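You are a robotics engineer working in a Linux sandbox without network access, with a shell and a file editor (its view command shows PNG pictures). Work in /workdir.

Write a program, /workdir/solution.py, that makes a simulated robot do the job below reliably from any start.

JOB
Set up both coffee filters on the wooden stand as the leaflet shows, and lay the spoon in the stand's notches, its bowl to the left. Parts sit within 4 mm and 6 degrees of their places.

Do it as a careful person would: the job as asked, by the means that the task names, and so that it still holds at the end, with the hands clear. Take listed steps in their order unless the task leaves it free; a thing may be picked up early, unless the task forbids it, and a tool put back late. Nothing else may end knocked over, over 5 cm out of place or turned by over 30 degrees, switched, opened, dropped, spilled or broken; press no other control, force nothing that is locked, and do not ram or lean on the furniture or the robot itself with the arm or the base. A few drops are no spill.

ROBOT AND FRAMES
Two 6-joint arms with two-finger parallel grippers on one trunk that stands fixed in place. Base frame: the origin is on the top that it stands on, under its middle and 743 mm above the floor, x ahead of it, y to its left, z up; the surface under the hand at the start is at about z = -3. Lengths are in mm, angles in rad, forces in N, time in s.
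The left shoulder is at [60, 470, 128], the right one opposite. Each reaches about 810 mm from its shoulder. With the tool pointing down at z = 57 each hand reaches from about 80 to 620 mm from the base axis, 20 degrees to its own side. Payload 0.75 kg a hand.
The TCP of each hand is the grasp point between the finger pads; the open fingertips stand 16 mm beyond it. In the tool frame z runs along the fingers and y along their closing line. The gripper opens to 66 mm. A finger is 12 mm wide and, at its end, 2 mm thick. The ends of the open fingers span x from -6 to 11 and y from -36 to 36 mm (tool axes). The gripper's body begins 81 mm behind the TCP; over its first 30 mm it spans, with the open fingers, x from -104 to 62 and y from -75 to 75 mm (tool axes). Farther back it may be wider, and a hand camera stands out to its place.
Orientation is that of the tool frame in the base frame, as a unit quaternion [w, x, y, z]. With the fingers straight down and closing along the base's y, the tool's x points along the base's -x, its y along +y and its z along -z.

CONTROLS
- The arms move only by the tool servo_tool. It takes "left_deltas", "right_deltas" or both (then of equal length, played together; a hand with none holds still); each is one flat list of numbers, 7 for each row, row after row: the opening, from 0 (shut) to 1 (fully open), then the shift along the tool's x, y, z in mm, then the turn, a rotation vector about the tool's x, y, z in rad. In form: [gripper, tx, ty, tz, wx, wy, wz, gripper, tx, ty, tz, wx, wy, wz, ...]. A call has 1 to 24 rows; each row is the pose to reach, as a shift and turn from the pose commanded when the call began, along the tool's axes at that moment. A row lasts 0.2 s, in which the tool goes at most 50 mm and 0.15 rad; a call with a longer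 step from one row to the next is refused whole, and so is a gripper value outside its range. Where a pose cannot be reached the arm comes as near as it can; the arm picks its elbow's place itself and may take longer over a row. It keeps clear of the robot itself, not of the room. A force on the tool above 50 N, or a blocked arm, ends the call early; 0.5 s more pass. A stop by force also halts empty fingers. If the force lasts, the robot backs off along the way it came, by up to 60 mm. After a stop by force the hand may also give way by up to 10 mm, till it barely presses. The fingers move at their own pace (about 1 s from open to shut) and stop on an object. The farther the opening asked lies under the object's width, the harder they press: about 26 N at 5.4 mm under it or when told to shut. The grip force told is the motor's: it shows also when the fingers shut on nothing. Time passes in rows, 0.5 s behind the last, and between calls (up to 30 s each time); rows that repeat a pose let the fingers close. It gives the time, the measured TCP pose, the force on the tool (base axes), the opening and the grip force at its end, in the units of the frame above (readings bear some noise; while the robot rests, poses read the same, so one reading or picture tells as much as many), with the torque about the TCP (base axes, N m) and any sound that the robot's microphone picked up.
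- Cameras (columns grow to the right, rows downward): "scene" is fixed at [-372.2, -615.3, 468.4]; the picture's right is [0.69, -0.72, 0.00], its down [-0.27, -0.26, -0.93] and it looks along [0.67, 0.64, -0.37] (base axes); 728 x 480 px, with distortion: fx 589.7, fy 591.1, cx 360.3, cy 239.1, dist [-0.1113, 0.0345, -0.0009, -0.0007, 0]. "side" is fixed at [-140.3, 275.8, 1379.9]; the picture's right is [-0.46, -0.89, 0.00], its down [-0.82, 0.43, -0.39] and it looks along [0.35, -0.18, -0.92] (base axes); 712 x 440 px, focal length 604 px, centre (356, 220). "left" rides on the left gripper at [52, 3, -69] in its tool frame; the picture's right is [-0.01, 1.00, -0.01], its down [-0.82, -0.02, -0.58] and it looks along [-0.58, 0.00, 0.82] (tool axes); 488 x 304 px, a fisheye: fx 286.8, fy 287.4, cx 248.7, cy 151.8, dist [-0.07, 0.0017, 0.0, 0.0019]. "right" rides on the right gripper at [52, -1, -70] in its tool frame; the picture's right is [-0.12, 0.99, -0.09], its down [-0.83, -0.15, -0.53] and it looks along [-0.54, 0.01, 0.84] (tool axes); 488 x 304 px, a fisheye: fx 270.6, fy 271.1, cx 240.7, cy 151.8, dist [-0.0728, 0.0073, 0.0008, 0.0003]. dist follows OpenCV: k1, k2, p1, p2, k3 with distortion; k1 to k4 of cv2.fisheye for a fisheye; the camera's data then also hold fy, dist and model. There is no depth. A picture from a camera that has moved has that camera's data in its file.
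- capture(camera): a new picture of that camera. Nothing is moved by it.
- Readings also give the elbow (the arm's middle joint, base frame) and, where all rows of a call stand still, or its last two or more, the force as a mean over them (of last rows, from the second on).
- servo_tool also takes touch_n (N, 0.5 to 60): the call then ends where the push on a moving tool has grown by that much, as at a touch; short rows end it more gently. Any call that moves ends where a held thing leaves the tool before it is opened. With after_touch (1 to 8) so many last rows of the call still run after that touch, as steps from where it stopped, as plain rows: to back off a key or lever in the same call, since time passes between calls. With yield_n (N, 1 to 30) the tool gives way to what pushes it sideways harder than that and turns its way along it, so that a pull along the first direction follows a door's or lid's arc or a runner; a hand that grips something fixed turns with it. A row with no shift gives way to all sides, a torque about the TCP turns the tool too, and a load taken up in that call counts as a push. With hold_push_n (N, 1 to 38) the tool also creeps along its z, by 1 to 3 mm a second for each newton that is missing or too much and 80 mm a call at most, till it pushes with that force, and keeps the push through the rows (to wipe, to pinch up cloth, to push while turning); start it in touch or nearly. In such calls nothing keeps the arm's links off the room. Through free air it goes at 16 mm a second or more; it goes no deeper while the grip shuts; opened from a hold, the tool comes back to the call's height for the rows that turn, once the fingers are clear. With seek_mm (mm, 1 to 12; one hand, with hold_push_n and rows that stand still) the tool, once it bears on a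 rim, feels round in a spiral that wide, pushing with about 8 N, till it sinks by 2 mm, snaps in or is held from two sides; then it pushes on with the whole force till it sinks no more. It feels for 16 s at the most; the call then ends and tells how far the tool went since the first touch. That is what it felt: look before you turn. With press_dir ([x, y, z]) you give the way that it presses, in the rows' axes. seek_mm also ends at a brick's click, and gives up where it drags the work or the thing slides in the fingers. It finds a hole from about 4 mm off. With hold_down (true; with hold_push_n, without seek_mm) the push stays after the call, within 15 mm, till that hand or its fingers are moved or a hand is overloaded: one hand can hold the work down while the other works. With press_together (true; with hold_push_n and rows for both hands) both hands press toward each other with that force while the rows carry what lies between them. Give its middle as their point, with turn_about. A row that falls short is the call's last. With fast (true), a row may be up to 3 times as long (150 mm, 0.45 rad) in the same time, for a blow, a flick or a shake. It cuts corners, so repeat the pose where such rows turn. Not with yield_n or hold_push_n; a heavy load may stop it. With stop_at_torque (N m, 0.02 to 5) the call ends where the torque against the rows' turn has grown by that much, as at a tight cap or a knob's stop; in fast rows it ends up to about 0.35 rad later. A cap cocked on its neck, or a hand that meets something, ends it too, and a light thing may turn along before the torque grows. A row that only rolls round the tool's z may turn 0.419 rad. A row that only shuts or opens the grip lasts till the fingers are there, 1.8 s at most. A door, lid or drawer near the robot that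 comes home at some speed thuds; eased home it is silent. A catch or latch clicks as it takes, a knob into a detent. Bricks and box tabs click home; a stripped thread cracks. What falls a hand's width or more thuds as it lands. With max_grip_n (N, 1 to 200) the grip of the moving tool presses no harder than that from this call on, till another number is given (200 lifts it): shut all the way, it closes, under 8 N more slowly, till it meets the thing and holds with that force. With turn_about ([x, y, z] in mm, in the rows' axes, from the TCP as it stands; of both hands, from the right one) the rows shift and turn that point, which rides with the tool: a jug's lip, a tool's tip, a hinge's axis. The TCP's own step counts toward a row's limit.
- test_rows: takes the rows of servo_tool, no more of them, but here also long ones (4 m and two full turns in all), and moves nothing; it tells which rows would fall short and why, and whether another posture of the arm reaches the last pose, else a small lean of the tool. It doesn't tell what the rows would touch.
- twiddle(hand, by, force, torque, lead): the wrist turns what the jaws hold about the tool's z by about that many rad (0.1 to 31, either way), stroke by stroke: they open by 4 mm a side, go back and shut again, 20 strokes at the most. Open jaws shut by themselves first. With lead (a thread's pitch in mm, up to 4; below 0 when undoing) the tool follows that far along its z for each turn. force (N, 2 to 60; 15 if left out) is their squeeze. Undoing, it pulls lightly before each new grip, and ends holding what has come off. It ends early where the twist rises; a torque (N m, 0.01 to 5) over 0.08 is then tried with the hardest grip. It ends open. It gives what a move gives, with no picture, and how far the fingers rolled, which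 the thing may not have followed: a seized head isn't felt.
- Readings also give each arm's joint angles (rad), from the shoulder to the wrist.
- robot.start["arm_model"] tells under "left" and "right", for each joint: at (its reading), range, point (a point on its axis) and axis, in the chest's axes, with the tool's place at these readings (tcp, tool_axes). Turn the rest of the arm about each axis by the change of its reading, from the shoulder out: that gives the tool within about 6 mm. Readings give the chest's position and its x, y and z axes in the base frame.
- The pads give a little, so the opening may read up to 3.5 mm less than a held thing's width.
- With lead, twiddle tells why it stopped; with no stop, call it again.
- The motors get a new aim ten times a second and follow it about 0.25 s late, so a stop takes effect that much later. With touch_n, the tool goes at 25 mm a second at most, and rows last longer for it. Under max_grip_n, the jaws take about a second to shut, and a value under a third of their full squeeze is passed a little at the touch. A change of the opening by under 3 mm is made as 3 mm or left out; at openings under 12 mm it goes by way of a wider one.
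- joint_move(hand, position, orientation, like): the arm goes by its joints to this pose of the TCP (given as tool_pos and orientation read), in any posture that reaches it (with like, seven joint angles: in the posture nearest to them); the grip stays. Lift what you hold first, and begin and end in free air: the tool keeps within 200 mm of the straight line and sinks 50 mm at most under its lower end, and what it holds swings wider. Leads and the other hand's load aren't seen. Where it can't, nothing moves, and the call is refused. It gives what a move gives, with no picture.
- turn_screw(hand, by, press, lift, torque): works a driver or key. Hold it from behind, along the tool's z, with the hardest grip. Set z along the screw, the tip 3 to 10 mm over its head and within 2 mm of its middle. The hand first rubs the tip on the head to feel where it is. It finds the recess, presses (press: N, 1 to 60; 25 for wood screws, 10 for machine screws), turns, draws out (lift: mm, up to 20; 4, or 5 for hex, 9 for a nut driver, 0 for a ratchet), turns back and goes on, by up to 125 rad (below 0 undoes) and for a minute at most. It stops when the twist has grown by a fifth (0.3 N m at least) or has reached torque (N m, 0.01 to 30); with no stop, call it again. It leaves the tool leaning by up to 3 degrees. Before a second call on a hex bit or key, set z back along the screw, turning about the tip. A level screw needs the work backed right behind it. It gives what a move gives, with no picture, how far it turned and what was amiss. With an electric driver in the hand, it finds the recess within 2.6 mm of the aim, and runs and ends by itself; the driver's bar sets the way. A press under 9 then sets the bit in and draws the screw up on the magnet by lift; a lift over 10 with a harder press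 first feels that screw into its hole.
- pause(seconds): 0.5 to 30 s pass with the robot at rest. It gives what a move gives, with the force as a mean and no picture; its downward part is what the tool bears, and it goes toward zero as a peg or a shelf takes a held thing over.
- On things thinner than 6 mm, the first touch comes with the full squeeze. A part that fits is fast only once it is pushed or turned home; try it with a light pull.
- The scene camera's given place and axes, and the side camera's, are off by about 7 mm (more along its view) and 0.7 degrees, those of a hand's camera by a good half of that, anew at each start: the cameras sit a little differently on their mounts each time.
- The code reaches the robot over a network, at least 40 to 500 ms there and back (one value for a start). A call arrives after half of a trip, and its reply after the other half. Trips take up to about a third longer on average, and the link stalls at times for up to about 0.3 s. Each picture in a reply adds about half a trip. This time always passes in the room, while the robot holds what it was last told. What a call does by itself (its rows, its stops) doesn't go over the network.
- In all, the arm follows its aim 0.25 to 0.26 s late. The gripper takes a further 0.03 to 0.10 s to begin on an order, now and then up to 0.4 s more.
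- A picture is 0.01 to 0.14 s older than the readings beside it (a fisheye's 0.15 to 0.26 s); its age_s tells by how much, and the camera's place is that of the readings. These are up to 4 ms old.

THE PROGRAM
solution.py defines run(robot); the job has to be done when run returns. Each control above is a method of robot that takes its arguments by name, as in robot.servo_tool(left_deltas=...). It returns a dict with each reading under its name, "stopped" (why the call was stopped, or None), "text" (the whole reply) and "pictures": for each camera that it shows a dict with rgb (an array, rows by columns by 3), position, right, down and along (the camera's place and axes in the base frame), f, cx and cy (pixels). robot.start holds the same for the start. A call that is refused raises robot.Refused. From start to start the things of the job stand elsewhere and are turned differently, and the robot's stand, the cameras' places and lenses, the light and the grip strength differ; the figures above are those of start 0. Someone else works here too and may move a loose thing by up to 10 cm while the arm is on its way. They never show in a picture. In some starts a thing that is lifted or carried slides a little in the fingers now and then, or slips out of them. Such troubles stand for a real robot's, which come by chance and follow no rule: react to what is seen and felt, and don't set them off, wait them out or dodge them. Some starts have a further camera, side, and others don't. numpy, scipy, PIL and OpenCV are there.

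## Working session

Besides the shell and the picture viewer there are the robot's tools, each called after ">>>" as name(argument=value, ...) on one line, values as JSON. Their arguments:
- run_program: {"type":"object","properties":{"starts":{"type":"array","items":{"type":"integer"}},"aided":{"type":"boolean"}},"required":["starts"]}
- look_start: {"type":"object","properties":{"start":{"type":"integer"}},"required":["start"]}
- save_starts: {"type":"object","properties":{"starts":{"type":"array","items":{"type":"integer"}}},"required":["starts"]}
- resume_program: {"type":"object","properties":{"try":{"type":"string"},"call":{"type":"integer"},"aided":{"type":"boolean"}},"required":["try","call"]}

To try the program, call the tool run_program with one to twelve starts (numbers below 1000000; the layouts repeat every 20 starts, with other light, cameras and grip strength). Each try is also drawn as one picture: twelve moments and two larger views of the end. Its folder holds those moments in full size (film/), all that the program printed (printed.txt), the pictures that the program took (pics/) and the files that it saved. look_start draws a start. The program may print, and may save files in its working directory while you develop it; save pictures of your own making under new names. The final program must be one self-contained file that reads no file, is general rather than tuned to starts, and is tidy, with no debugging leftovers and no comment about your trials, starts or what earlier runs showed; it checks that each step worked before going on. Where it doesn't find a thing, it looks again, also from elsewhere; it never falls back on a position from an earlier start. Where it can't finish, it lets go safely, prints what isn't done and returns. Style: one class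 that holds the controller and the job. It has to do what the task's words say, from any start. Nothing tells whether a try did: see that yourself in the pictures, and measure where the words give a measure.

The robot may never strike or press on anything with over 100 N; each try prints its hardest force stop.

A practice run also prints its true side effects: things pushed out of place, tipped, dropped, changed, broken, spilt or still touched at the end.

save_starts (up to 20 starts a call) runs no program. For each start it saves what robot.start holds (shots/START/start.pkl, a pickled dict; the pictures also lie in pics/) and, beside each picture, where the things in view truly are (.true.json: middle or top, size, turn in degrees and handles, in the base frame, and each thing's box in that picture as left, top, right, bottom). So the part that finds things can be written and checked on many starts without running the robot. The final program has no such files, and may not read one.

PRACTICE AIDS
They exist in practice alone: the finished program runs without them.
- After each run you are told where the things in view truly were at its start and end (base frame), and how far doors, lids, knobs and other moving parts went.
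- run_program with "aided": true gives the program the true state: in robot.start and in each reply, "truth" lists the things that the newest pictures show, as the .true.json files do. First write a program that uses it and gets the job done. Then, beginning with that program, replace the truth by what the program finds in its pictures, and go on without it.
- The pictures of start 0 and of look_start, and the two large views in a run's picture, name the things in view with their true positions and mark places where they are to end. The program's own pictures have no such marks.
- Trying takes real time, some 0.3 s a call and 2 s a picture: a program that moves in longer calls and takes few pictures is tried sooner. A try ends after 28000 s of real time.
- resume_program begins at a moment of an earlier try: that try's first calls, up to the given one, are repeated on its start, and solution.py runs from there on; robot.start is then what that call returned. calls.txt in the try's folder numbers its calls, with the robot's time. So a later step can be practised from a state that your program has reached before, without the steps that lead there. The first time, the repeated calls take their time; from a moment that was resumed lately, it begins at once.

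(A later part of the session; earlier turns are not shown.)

>>> run_program(starts=[64,66,71,72,73,74,76,79], aided=true)

```text
start 64: the program ran to its end; ended at 3199 s after 1651 calls; force stops 0; side effects: none; picture: runs/032_start64/film.png
truly, at the start (base frame, mm): wooden coffee stand middle [236.0, -31.0, 18.0], turned -97.0 degrees; coffee glass middle [186.0, 206.0, 43.0], turned -9.0 degrees; filter plate middle [201.0, 361.0, 6.0], turned -179.0 degrees; filter cup middle [272.0, 270.0, 34.0], turned -155.0 degrees; coffee press disc middle [80.0, 139.0, 22.0], turned 35.0 degrees; filter lid middle [31.0, 246.0, 9.0], turned -149.0 degrees; coffee glass middle [249.0, -199.0, 43.0], turned 15.0 degrees; filter plate middle [221.0, -329.0, 15.0], turned 32.0 degrees; filter cup middle [131.0, -186.0, 34.0], turned -56.0 degrees; coffee press disc middle [30.0, -219.0, 17.0], turned 70.0 degrees; filter lid middle [57.0, -319.0, 18.0], turned 57.0 degrees; coffee spoon middle [112.0, -4.0, 24.0], turned -101.0 degrees; coffee set leaflet middle [455.0, 14.0, 129.0], turned -95.0 degrees; white board middle [189.0, -26.0, 1.0], turned -93.0 degrees; spoon rest middle [107.0, -32.0, 15.0], turned -101.0 degrees
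truly, at the end (base frame, mm): wooden coffee stand middle [226.0, 49.0, 18.0], turned -97.0 degrees; coffee glass middle [251.0, 104.0, 53.0], turned 14.0 degrees; filter plate middle [201.0, 361.0, 6.0], turned -179.0 degrees; filter cup middle [272.0, 270.0, 34.0], turned -155.0 degrees; coffee press disc middle [80.0, 139.0, 22.0], turned 35.0 degrees; filter lid middle [31.0, 246.0, 9.0], turned -149.0 degrees; coffee glass middle [235.0, -188.0, 34.0], turned 53.0 degrees; filter plate middle [221.0, -329.0, 15.0], turned 32.0 degrees; filter cup middle [131.0, -186.0, 34.0], turned -56.0 degrees; coffee press disc middle [30.0, -219.0, 17.0], turned 70.0 degrees; filter lid middle [57.0, -319.0, 18.0], turned 57.0 degrees; coffee spoon middle [112.0, -4.0, 24.0], turned -101.0 degrees; light switch rocker middle [600.0, 484.0, 499.0], turned to 7.0 degrees (shut -7.0, open 7.0)
truly, parts that move: light switch rocker turns from -7 (shut) to 7 (open) degrees: 7 at the start, 7 to 7 on the way, 7 at the end
Trouble: the glass was not where it should be.
Trouble: hook.
Trouble: no glass can be brought to its place.
Trouble: no glass can be brought to its place.
Trouble: no glass can be brought to its place.
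Trouble: no glass can be brought to its place.
Not done: the glass on the right.
Not done: the plate on the left.
Not done: the plate on the right.
Not done: the cup on the left.
Not done: the cup on the right.
Not done: the press disc on the left.
Not done: the press disc on the right.
Not done: the lid on the left.
Not done: the lid on the right.
Not done: the spoon in the notches.
calls 1650 pics 466 clock 3198 real 2518 cpu 422

start 66: the program ran to its end; ended at 2901 s after 1509 calls; force stops 0; side effects: none; picture: runs/032_start66/film.png
truly, at the start (base frame, mm): wooden coffee stand middle [353.0, -46.0, 18.0], turned -89.0 degrees; coffee glass middle [221.0, 128.0, 42.0], turned -16.0 degrees; filter plate middle [438.0, 257.0, 12.0], turned -122.0 degrees; filter cup middle [260.0, 317.0, 25.0], turned 44.0 degrees; coffee press disc middle [352.0, 107.0, 22.0], turned 99.0 degrees; filter lid middle [166.0, 296.0, 9.0], turned 127.0 degrees; coffee glass middle [352.0, -260.0, 42.0], turned 60.0 degrees; filter plate middle [399.0, -413.0, 7.0], turned -99.0 degrees; filter cup middle [157.0, -330.0, 25.0], turned -106.0 degrees; coffee press disc middle [120.0, -224.0, 12.0], turned -68.0 degrees; filter lid middle [269.0, -430.0, 9.0], turned 31.0 degrees; coffee spoon middle [231.0, -53.0, 24.0], turned 100.0 degrees; white board middle [312.0, -55.0, 0.0], turned -86.0 degrees; spoon rest middle [227.0, -24.0, 15.0], turned 100.0 degrees; coffee set leaflet middle [561.0, -39.0, 128.0], turned -86.0 degrees
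truly, at the end (base frame, mm): wooden coffee stand middle [353.0, -46.0, 18.0], turned -89.0 degrees; coffee glass middle [370.0, 12.0, 53.0], turned -15.0 degrees; filter plate middle [369.0, 12.0, 94.0], turned 161.0 degrees; filter cup middle [370.0, 11.0, 122.0], turned 46.0 degrees; coffee press disc middle [369.0, 12.0, 130.0], turned 102.0 degrees; filter lid middle [370.0, 12.0, 158.0], turned -81.0 degrees; coffee glass middle [373.0, -104.0, 53.0], turned -23.0 degrees; filter plate middle [373.0, -104.0, 94.0], turned -93.0 degrees; filter cup middle [374.0, -103.0, 122.0], turned -81.0 degrees; coffee press disc middle [373.0, -102.0, 130.0], turned -66.0 degrees; filter lid middle [374.0, -102.0, 158.0], turned 33.0 degrees; coffee spoon middle [304.0, -45.0, 29.0], turned -90.0 degrees
truly, parts that move: light switch rocker turns from -7 (shut) to 7 (open) degrees: 7 at the start, 7 to 7 on the way, 7 at the end; red gift box left inner wall turns from 90 (shut) to 0 (open) degrees: -0 at the start, -0 to -0 on the way, -0 at the end
Trouble: the glass was not where it should be.
Trouble: the cup was not where it should be.
Trouble: hook.
Trouble: the cup does not sit right.
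Trouble: the press disc does not sit right.
Trouble: the press disc was not where it should be.
calls 1508 pics 212 clock 2901 real 2452 cpu 162

start 71: the program ran to its end; ended at 5816 s after 2618 calls; force stops 0; side effects: none; picture: runs/032_start71/film.png
truly, at the start (base frame, mm): wooden coffee stand middle [365.0, 75.0, 16.0], turned -84.0 degrees; coffee glass middle [304.0, 299.0, 40.0], turned -116.0 degrees; filter plate middle [386.0, 388.0, 14.0], turned 6.0 degrees; filter cup middle [181.0, 302.0, 32.0], turned 161.0 degrees; coffee press disc middle [183.0, 24.0, 16.0], turned -83.0 degrees; filter lid middle [257.0, 380.0, 17.0], turned -48.0 degrees; coffee glass middle [406.0, -77.0, 40.0], turned -59.0 degrees; filter plate middle [452.0, -239.0, 14.0], turned 66.0 degrees; filter cup middle [283.0, -83.0, 32.0], turned 107.0 degrees; coffee press disc middle [162.0, -82.0, 11.0], turned -122.0 degrees; filter lid middle [306.0, -279.0, 14.0], turned 176.0 degrees; coffee spoon middle [248.0, 75.0, 22.0], turned 82.0 degrees; white board middle [327.0, 77.0, -1.0], turned -86.0 degrees; spoon rest middle [251.0, 102.0, 14.0], turned 82.0 degrees; coffee set leaflet middle [582.0, 87.0, 127.0], turned -83.0 degrees
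truly, at the end (base frame, mm): wooden coffee stand middle [365.0, 75.0, 16.0], turned -84.0 degrees; coffee glass middle [310.0, 283.0, 32.0], turned -122.0 degrees; filter plate middle [386.0, 388.0, 14.0], turned 6.0 degrees; filter cup middle [181.0, 302.0, 32.0], turned 161.0 degrees; coffee press disc middle [183.0, 24.0, 16.0], turned -83.0 degrees; filter lid middle [257.0, 380.0, 17.0], turned -48.0 degrees; coffee glass middle [388.0, 21.0, 50.0], turned -52.0 degrees; filter plate middle [452.0, -239.0, 14.0], turned 66.0 degrees; filter cup middle [283.0, -83.0, 32.0], turned 107.0 degrees; coffee press disc middle [162.0, -82.0, 11.0], turned -122.0 degrees; filter lid middle [306.0, -279.0, 14.0], turned 176.0 degrees; coffee spoon middle [248.0, 75.0, 22.0], turned 82.0 degrees; red gift box left lid wing middle [277.0, -766.0, -4.0], turned to 0.0 degrees (shut 90.0, open 0.0); light switch rocker middle [670.0, 626.0, 498.0], turned to 7.0 degrees (shut -7.0, open 7.0); red gift box left inner wall middle [115.0, -694.0, -4.0], turned to -0.0 degrees (shut 90.0, open 0.0); red gift box left back ear middle [198.0, -764.0, -4.0], turned to 0.0 degrees (shut 90.0, open 0.0)
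truly, parts that move: red gift box left lid wing turns from 90 (shut) to 0 (open) degrees: 0 at the start, 0 to 0 on the way, 0 at the end; red gift box left inner wall turns from 90 (shut) to 0 (open) degrees: -0 at the start, -0 to -0 on the way, -0 at the end; light switch rocker turns from -7 (shut) to 7 (open) degrees: 7 at the start, 7 to 7 on the way, 7 at the end; red gift box left back ear turns from 90 (shut) to 0 (open) degrees: 0 at the start, 0 to 0 on the way, 0 at the end
Trouble: the glass was not where it should be.
Trouble: hook.
Trouble: no glass can be brought to its place.
Trouble: no glass can be brought to its place.
Trouble: no glass can be brought to its place.
Trouble: no glass can be brought to its place.
Not done: the glass on the left.
Not done: the plate on the left.
Not done: the plate on the right.
Not done: the cup on the left.
Not done: the cup on the right.
Not done: the press disc on the left.
Not done: the press disc on the right.
Not done: the lid on the left.
Not done: the lid on the right.
Not done: the spoon in the notches.
calls 2617 pics 752 clock 5816 real 4356 cpu 696

start 72: the program ran to its end; ended at 3526 s after 1825 calls; force stops 1, the hardest at 50 N; side effects: none; picture: runs/032_start72/film.png
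truly, at the start (base frame, mm): wooden coffee stand middle [398.0, 78.0, 17.0], turned 92.0 degrees; coffee glass middle [105.0, 241.0, 32.0], turned 9.0 degrees; filter plate middle [406.0, 499.0, 7.0], turned -106.0 degrees; filter cup middle [383.0, 316.0, 33.0], turned 22.0 degrees; coffee press disc middle [301.0, 318.0, 21.0], turned -141.0 degrees; filter lid middle [234.0, 413.0, 18.0], turned -43.0 degrees; coffee glass middle [315.0, -267.0, 32.0], turned -82.0 degrees; filter plate middle [218.0, -144.0, 7.0], turned 33.0 degrees; filter cup middle [449.0, -258.0, 24.0], turned -13.0 degrees; coffee press disc middle [220.0, -7.0, 18.0], turned -107.0 degrees; filter lid middle [392.0, -137.0, 18.0], turned 13.0 degrees; coffee spoon middle [282.0, 132.0, 23.0], turned 111.0 degrees; white board middle [352.0, 136.0, 1.0], turned -85.0 degrees; spoon rest middle [272.0, 158.0, 15.0], turned 111.0 degrees; coffee set leaflet middle [599.0, 179.0, 128.0], turned -84.0 degrees
truly, at the end (base frame, mm): wooden coffee stand middle [397.0, 80.0, 17.0], turned -88.0 degrees; coffee glass middle [413.0, 136.0, 51.0], turned 152.0 degrees; filter plate middle [412.0, 136.0, 91.0], turned -109.0 degrees; filter cup middle [412.0, 135.0, 118.0], turned 24.0 degrees; coffee press disc middle [416.0, 26.0, 125.0], turned 115.0 degrees; filter lid middle [413.0, 135.0, 153.0], turned -39.0 degrees; coffee glass middle [416.0, 24.0, 51.0], turned -80.0 degrees; filter plate middle [417.0, 25.0, 91.0], turned 32.0 degrees; filter cup middle [418.0, 26.0, 118.0], turned -12.0 degrees; coffee press disc middle [413.0, 136.0, 125.0], turned -47.0 degrees; filter lid middle [417.0, 26.0, 153.0], turned 14.0 degrees; coffee spoon middle [351.0, 81.0, 28.0], turned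 -89.0 degrees; red gift box left lid wing middle [314.0, -728.0, -3.0], turned to 0.0 degrees (shut 90.0, open 0.0); red gift box left inner wall middle [152.0, -659.0, -3.0], turned to -0.0 degrees (shut 90.0, open 0.0); red gift box left back ear middle [236.0, -728.0, -3.0], turned to 0.0 degrees (shut 90.0, open 0.0); red gift box left wall top middle [155.0, -691.0, -3.0], turned to -0.0 degrees (shut 90.0, open 0.0)
truly, parts that move: red gift box left lid wing turns from 90 (shut) to 0 (open) degrees: 0 at the start, 0 to 0 on the way, 0 at the end; red gift box left inner wall turns from 90 (shut) to 0 (open) degrees: -0 at the start, -0 to -0 on the way, -0 at the end; red gift box left back ear turns from 90 (shut) to 0 (open) degrees: 0 at the start, 0 to 0 on the way, 0 at the end; red gift box left wall top turns from 90 (shut) to 0 (open) degrees: -0 at the start, -0 to -0 on the way, -0 at the end
Trouble: the glass was not where it should be.
Trouble: the glass does not sit right.
Trouble: the cup does not sit right.
Trouble: the press disc was not where it should be.
Trouble: the press disc was not where it should be.
Trouble: the press disc was not where it should be.
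Trouble: the lid was not where it should be.
Trouble: hook.
calls 1824 pics 289 clock 3526 real 2760 cpu 190

start 73: the program ran to its end; ended at 5628 s after 2601 calls; force stops 0; side effects: none; picture: runs/032_start73/film.png
truly, at the start (base frame, mm): wooden coffee stand middle [313.0, 45.0, 16.0], turned -85.0 degrees; coffee glass middle [314.0, 219.0, 41.0], turned 139.0 degrees; filter plate middle [246.0, 372.0, 12.0], turned 83.0 degrees; filter cup middle [80.0, 203.0, 23.0], turned -165.0 degrees; coffee press disc middle [119.0, 341.0, 20.0], turned 63.0 degrees; filter lid middle [217.0, 261.0, 16.0], turned -160.0 degrees; coffee glass middle [15.0, -138.0, 31.0], turned 52.0 degrees; filter plate middle [456.0, -283.0, 9.0], turned -58.0 degrees; filter cup middle [251.0, -349.0, 23.0], turned 137.0 degrees; coffee press disc middle [193.0, -264.0, 20.0], turned -101.0 degrees; filter lid middle [261.0, -188.0, 16.0], turned 78.0 degrees; coffee spoon middle [193.0, 29.0, 22.0], turned 84.0 degrees; coffee set leaflet middle [527.0, 75.0, 126.0], turned -84.0 degrees; white board middle [274.0, 41.0, -1.0], turned -85.0 degrees; spoon rest middle [196.0, 57.0, 13.0], turned 84.0 degrees
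truly, at the end (base frame, mm): wooden coffee stand middle [313.0, 45.0, 16.0], turned -85.0 degrees; coffee glass middle [326.0, 105.0, 51.0], turned -104.0 degrees; filter plate middle [326.0, 105.0, 92.0], turned -28.0 degrees; filter cup middle [80.0, 203.0, 23.0], turned -165.0 degrees; coffee press disc middle [119.0, 341.0, 20.0], turned 63.0 degrees; filter lid middle [217.0, 261.0, 16.0], turned -160.0 degrees; coffee glass middle [337.0, -11.0, 51.0], turned 56.0 degrees; filter plate middle [333.0, -63.0, 47.0], turned 41.0 degrees; filter cup middle [251.0, -349.0, 23.0], turned 137.0 degrees; coffee press disc middle [193.0, -264.0, 20.0], turned -101.0 degrees; filter lid middle [261.0, -188.0, 16.0], turned 78.0 degrees; coffee spoon middle [193.0, 29.0, 22.0], turned 84.0 degrees; red gift box left lid wing middle [236.0, -803.0, -5.0], turned to 0.0 degrees (shut 90.0, open 0.0)
truly, parts that move: red gift box left lid wing turns from 90 (shut) to 0 (open) degrees: 0 at the start, 0 to 0 on the way, 0 at the end; light switch rocker turns from -7 (shut) to 7 (open) degrees: 7 at the start, 7 to 7 on the way, 7 at the end
Trouble: the glass was not where it should be.
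Trouble: hook.
Trouble: the plate was not where it should be.
Trouble: no plate can be brought to its place.
Trouble: no plate can be brought to its place.
Trouble: no plate can be brought to its place.
Trouble: no plate can be brought to its place.
Not done: the plate on the right.
Not done: the cup on the left.
Not done: the cup on the right.
Not done: the press disc on the left.
Not done: the press disc on the right.
Not done: the lid on the left.
Not done: the lid on the right.
Not done: the spoon in the notches.
calls 2600 pics 703 clock 5627 real 3966 cpu 311

start 74: the program ran to its end; ended at 2674 s after 1303 calls; force stops 0; side effects: none; picture: runs/032_start74/film.png
truly, at the start (base frame, mm): wooden coffee stand middle [280.0, 5.0, 17.0], turned -84.0 degrees; coffee glass middle [-9.0, 115.0, 31.0], turned 165.0 degrees; filter plate middle [278.0, 365.0, 7.0], turned -98.0 degrees; filter cup middle [195.0, 185.0, 33.0], turned -159.0 degrees; coffee press disc middle [93.0, 94.0, 21.0], turned 64.0 degrees; filter lid middle [174.0, 266.0, 18.0], turned -103.0 degrees; coffee glass middle [168.0, -144.0, 41.0], turned 118.0 degrees; filter plate middle [362.0, -269.0, 15.0], turned -57.0 degrees; filter cup middle [156.0, -253.0, 33.0], turned 24.0 degrees; coffee press disc middle [55.0, -105.0, 11.0], turned 55.0 degrees; filter lid middle [237.0, -374.0, 13.0], turned 173.0 degrees; coffee spoon middle [162.0, -14.0, 23.0], turned 78.0 degrees; coffee set leaflet middle [501.0, -18.0, 128.0], turned -83.0 degrees; white board middle [241.0, -10.0, 0.0], turned -83.0 degrees; spoon rest middle [167.0, 12.0, 15.0], turned 78.0 degrees
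truly, at the end (base frame, mm): wooden coffee stand middle [280.0, 5.0, 17.0], turned -84.0 degrees; coffee glass middle [291.0, 63.0, 51.0], turned 169.0 degrees; filter plate middle [292.0, 63.0, 90.0], turned 177.0 degrees; filter cup middle [292.0, 63.0, 117.0], turned -156.0 degrees; coffee press disc middle [292.0, 62.0, 124.0], turned 70.0 degrees; filter lid middle [292.0, 62.0, 151.0], turned -96.0 degrees; coffee glass middle [303.0, -49.0, 51.0], turned 96.0 degrees; filter plate middle [302.0, -48.0, 90.0], turned -50.0 degrees; filter cup middle [302.0, -48.0, 117.0], turned 30.0 degrees; coffee press disc middle [303.0, -47.0, 124.0], turned 61.0 degrees; filter lid middle [302.0, -47.0, 151.0], turned 73.0 degrees; coffee spoon middle [234.0, 2.0, 28.0], turned -84.0 degrees; light switch rocker middle [560.0, 552.0, 498.0], turned to 7.0 degrees (shut -7.0, open 7.0)
truly, parts that move: light switch rocker turns from -7 (shut) to 7 (open) degrees: 7 at the start, 7 to 7 on the way, 7 at the end
Trouble: the glass was not where it should be.
Trouble: the plate was not where it should be.
Trouble: hook.
Trouble: the cup was not where it should be.
Trouble: the press disc was not where it should be.
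calls 1302 pics 202 clock 2673 real 2150 cpu 153

start 76: the program ran to its end; ended at 3607 s after 1758 calls; force stops 0; side effects: none; picture: runs/032_start76/film.png
truly, at the start (base frame, mm): wooden coffee stand middle [392.0, 33.0, 19.0], turned -100.0 degrees; coffee glass middle [393.0, 284.0, 45.0], turned -13.0 degrees; filter plate middle [423.0, 413.0, 8.0], turned 43.0 degrees; filter cup middle [197.0, 303.0, 27.0], turned -23.0 degrees; coffee press disc middle [190.0, -69.0, 20.0], turned -153.0 degrees; filter lid middle [537.0, 304.0, 10.0], turned -67.0 degrees; coffee glass middle [106.0, -321.0, 35.0], turned -44.0 degrees; filter plate middle [452.0, -264.0, 17.0], turned -92.0 degrees; filter cup middle [156.0, -202.0, 27.0], turned -141.0 degrees; coffee press disc middle [334.0, -319.0, 21.0], turned -120.0 degrees; filter lid middle [315.0, -156.0, 20.0], turned 127.0 degrees; coffee spoon middle [270.0, 36.0, 26.0], turned 74.0 degrees; white board middle [347.0, 36.0, 2.0], turned -95.0 degrees; spoon rest middle [278.0, 65.0, 17.0], turned 74.0 degrees; coffee set leaflet middle [616.0, 16.0, 129.0], turned -94.0 degrees
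truly, at the end (base frame, mm): wooden coffee stand middle [392.0, 33.0, 19.0], turned -100.0 degrees; coffee glass middle [421.0, 89.0, 56.0], turned -6.0 degrees; filter plate middle [420.0, 88.0, 98.0], turned -39.0 degrees; filter cup middle [420.0, 88.0, 128.0], turned -19.0 degrees; coffee press disc middle [418.0, 88.0, 135.0], turned -76.0 degrees; filter lid middle [420.0, 88.0, 165.0], turned -60.0 degrees; coffee glass middle [400.0, -30.0, 56.0], turned 172.0 degrees; filter plate middle [400.0, -31.0, 98.0], turned -87.0 degrees; filter cup middle [401.0, -31.0, 128.0], turned -136.0 degrees; coffee press disc middle [401.0, -30.0, 135.0], turned 10.0 degrees; filter lid middle [402.0, -30.0, 165.0], turned 132.0 degrees; coffee spoon middle [344.0, 44.0, 31.0], turned -100.0 degrees
truly, parts that move: red gift box left inner wall turns from 90 (shut) to 0 (open) degrees: -0 at the start, -0 to -0 on the way, -0 at the end; red gift box left wall top turns from 90 (shut) to 0 (open) degrees: -0 at the start, -0 to -0 on the way, -0 at the end; light switch rocker turns from -7 (shut) to 7 (open) degrees: 7 at the start, 7 to 7 on the way, 7 at the end
Trouble: the cup was not where it should be.
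Trouble: hook.
Trouble: the cup does not sit right.
Trouble: the lid was not where it should be.
Trouble: the lid was not where it should be.
Trouble: the spoon was not where it should be.
Trouble: the lid does not sit right.
Trouble: the lid does not sit right.
calls 1757 pics 257 clock 3606 real 2796 cpu 160

start 79: the program ran to its end; ended at 3204 s after 1668 calls; force stops 0; side effects: none; picture: runs/032_start79/film.png
truly, at the start (base frame, mm): wooden coffee stand middle [305.0, -14.0, 14.0], turned -91.0 degrees; coffee glass middle [53.0, 138.0, 28.0], turned 60.0 degrees; filter plate middle [403.0, 326.0, 9.0], turned -179.0 degrees; filter cup middle [360.0, 193.0, 29.0], turned 17.0 degrees; coffee press disc middle [129.0, -108.0, 18.0], turned -76.0 degrees; filter lid middle [167.0, 368.0, 5.0], turned 121.0 degrees; coffee glass middle [306.0, -176.0, 37.0], turned 86.0 degrees; filter plate middle [294.0, -318.0, 12.0], turned -83.0 degrees; filter cup middle [168.0, -227.0, 29.0], turned -39.0 degrees; coffee press disc middle [30.0, -105.0, 9.0], turned -27.0 degrees; filter lid middle [152.0, -327.0, 15.0], turned -161.0 degrees; coffee spoon middle [176.0, -3.0, 20.0], turned 89.0 degrees; coffee set leaflet middle [515.0, -18.0, 126.0], turned -91.0 degrees; white board middle [266.0, -13.0, -2.0], turned -91.0 degrees; spoon rest middle [177.0, 23.0, 12.0], turned 89.0 degrees
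truly, at the end (base frame, mm): wooden coffee stand middle [305.0, -13.0, 14.0], turned -91.0 degrees; coffee glass middle [323.0, 40.0, 46.0], turned 60.0 degrees; filter plate middle [323.0, 41.0, 84.0], turned 43.0 degrees; filter cup middle [322.0, 42.0, 110.0], turned -88.0 degrees; coffee press disc middle [130.0, -108.0, 18.0], turned -74.0 degrees; filter lid middle [167.0, 368.0, 5.0], turned 121.0 degrees; coffee glass middle [321.0, -67.0, 46.0], turned 85.0 degrees; filter plate middle [322.0, -68.0, 84.0], turned -83.0 degrees; filter cup middle [323.0, -68.0, 110.0], turned -41.0 degrees; coffee press disc middle [324.0, -67.0, 117.0], turned -28.0 degrees; filter lid middle [152.0, -327.0, 15.0], turned -161.0 degrees; coffee spoon middle [176.0, -3.0, 20.0], turned 89.0 degrees; light switch rocker middle [662.0, 499.0, 496.0], turned to 7.0 degrees (shut -7.0, open 7.0)
truly, parts that move: light switch rocker turns from -7 (shut) to 7 (open) degrees: 7 at the start, 7 to 7 on the way, 7 at the end
Trouble: the plate was not where it should be.
Trouble: the cup was not where it should be.
Trouble: the press disc was not where it should be.
Trouble: the press disc does not go down into its seat.
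Trouble: the press disc does not go down into its seat.
Trouble: the cup does not sit right.
Trouble: the press disc does not go down into its seat.
Not done: the press disc on the left.
Not done: the lid on the left.
Not done: the lid on the right.
Not done: the spoon in the notches.
calls 1667 pics 223 clock 3204 real 2944 cpu 162
```

```bash
cd /workdir; awk '/HOOK DROP press/{f=1} f' runs/032_start79/log.txt | grep -v "meas stand\|meas cup" | sed 's/  */ /g;s/\[ /[/g;s/press //' | cut -c1-100 | sed -n '8,42p'; grep -B4 -A2 "STOP.*force" runs/032_start72/log.txt | sed 's/  */ /g' | cut -c1-130
```

```text
 803 FAIL set_up the disc was not where it should be
 829 PICK disc right [38.5 -99.6 -6.3] tilt 0 polar [92.9 369.4 33. -122.9 0.1 -0.1]
 833 meas disc [163] like 1.15 d [0. -0. 0.4] tilt 0.1>0.2
 836 meas disc [163, 164] like 1.15 d [-0.2 0. -0. ] tilt 0.2>0.2
 843 creep 7 from [-1. 0.6 -18.6] to [0.2 -0.1 0.3] j3 112
 848 creep 5 from [0.2 -0.1 -11.3] to [0.2 -0.5 0.6] j3 113
 849 grip 0 -> 10.6 16.8 [0.3 -0.7 -1.3]
 850 lift 25 n1 went [0.4 0.3 25.2]
 852 meas disc [165] like 1.11 d [0.4 0.3 -0.5] tilt 0.4>0.4
 856 meas disc [166] like 0.87 d [-0.1 0.3 -1.9] tilt 1.1>4.0
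 861 creep 5 from [0.4 -0.2 -10.7] to [-0.3 0.1 -0.3] j3 62
 872 creep 11 from [-0.1 0.5 -27.3] to [0.1 -0.2 -0.5] j3 67
 881 land 9 off [-0.4 -0.1 1.2] [-5.3, -7.8, 3.8]
 883 meas disc [167] like 0.50 d [0.4 0.4 -0.4] tilt 2.5>2.0
 883 LOWERED disc [-0.6 -0.4 1.2] tilt 2.5
 885 grip 17 -> 16.7 0.1 [0.6 -0.4 -0.1]
 886 lift 31 n1 went [-1. -0.8 28.1]
 886 placed off [-0.6 -0.4 1.2] polar [56.3 482.4 170.1 -86.1 1. 0.8]
 893 meas disc [168, 169] like 1.02 d [1.1 0.3 0.4] tilt 0.0>0.2
 893 DONE disc [56.2 19.9 104.5] tilt 0.2 calls 64
 893 PICK disc left [130.8 -107.6 3.1] tilt 0 polar [-83. 581. 43.4 8. -0.3 -13.8]
 900 meas disc [170] like 1.07 d [-0.1 -0.2 1. ] tilt 0.3>0.2
 903 meas disc [170, 171] like 1.09 d [0.1 0. 0. ] tilt 0.2>0.2
 912 creep 9 from [-0.5 0.5 -17.5] to [-0.7 -0. 0.8] j3 61
 919 creep 7 from [-0.7 -0. -10.8] to [-0. 0.3 0.8] j3 62
 920 grip 0 -> 10.5 16.2 [-0.1 0.1 -0.8]
 921 lift 25 n1 went [0.4 -1.6 17.9]
 923 meas disc [172] like 1.09 d [0.3 -0.1 -0.3] tilt 1.7>1.7
 928 meas disc [173] like 1.03 d [0.1 0.1 -0. ] tilt 1.2>1.3
 934 creep 6 from [1.9 0.7 -15.3] to [0.3 0.4 -0.1] j3 72
 949 creepFAIL 15 from [0.6 0. -27.1] to [-0.4 1. -19.1] j3 77
 951 meas disc [174] like 0.94 d [0. 1.1 -0.4] tilt 4.0>0.3
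 951 LOWERED disc [0.8 -1.8 35.3] tilt 4.0
 955 lift 59 n4 went [0.8 0.1 60.9]
 958 meas disc [175] like 1.02 d [-0.1 0.9 0.2] tilt 0.1>2.9
1161 meas press disc [186, 187] like 0.89 d [-0.5 0.1 0.7] tilt 22.1>21.9
1167 creep 6 from [ -0.5 1.7 -16.2] to [-0.3 0.4 -1.1] j3 106
1172 creep 5 from [ -0.3 0.4 -14.7] to [-0.1 0.3 -0.6] j3 107
1173 grip 0 -> 10.3 16.1 [0.2 0.9 0.1]
1174 STOP stopped in row 4 (left hand): the force on the tool passed its limit at 50 N (the readings are from after the stop); the
1175 lift 25 n2 went [-0.6 0.9 21.9]
1177 meas press disc [188] like 0.39 d [-5.1 -3.1 -5.9] tilt 22.4>29.2
```

```bash
cd /workdir && ls && cat lg
```

```text
dev
final.py
lg
main.py
mk
pics
runs
shots
solution.py
src
start0
tmp
#!/bin/bash
# lg RUN_START from to : compact log
f=$(printf "/workdir/runs/%03d_start%s/log.txt" ${1%_*} ${1#*_}); awk -v a=${2:-0} -v b=${3:-99999} '$1>=a&&$1<=b' $f | sed 's/  */ /g;s/\[ /[/g;s/ \]/]/g;s/press //;s/^ //' | cut -c1-110
```

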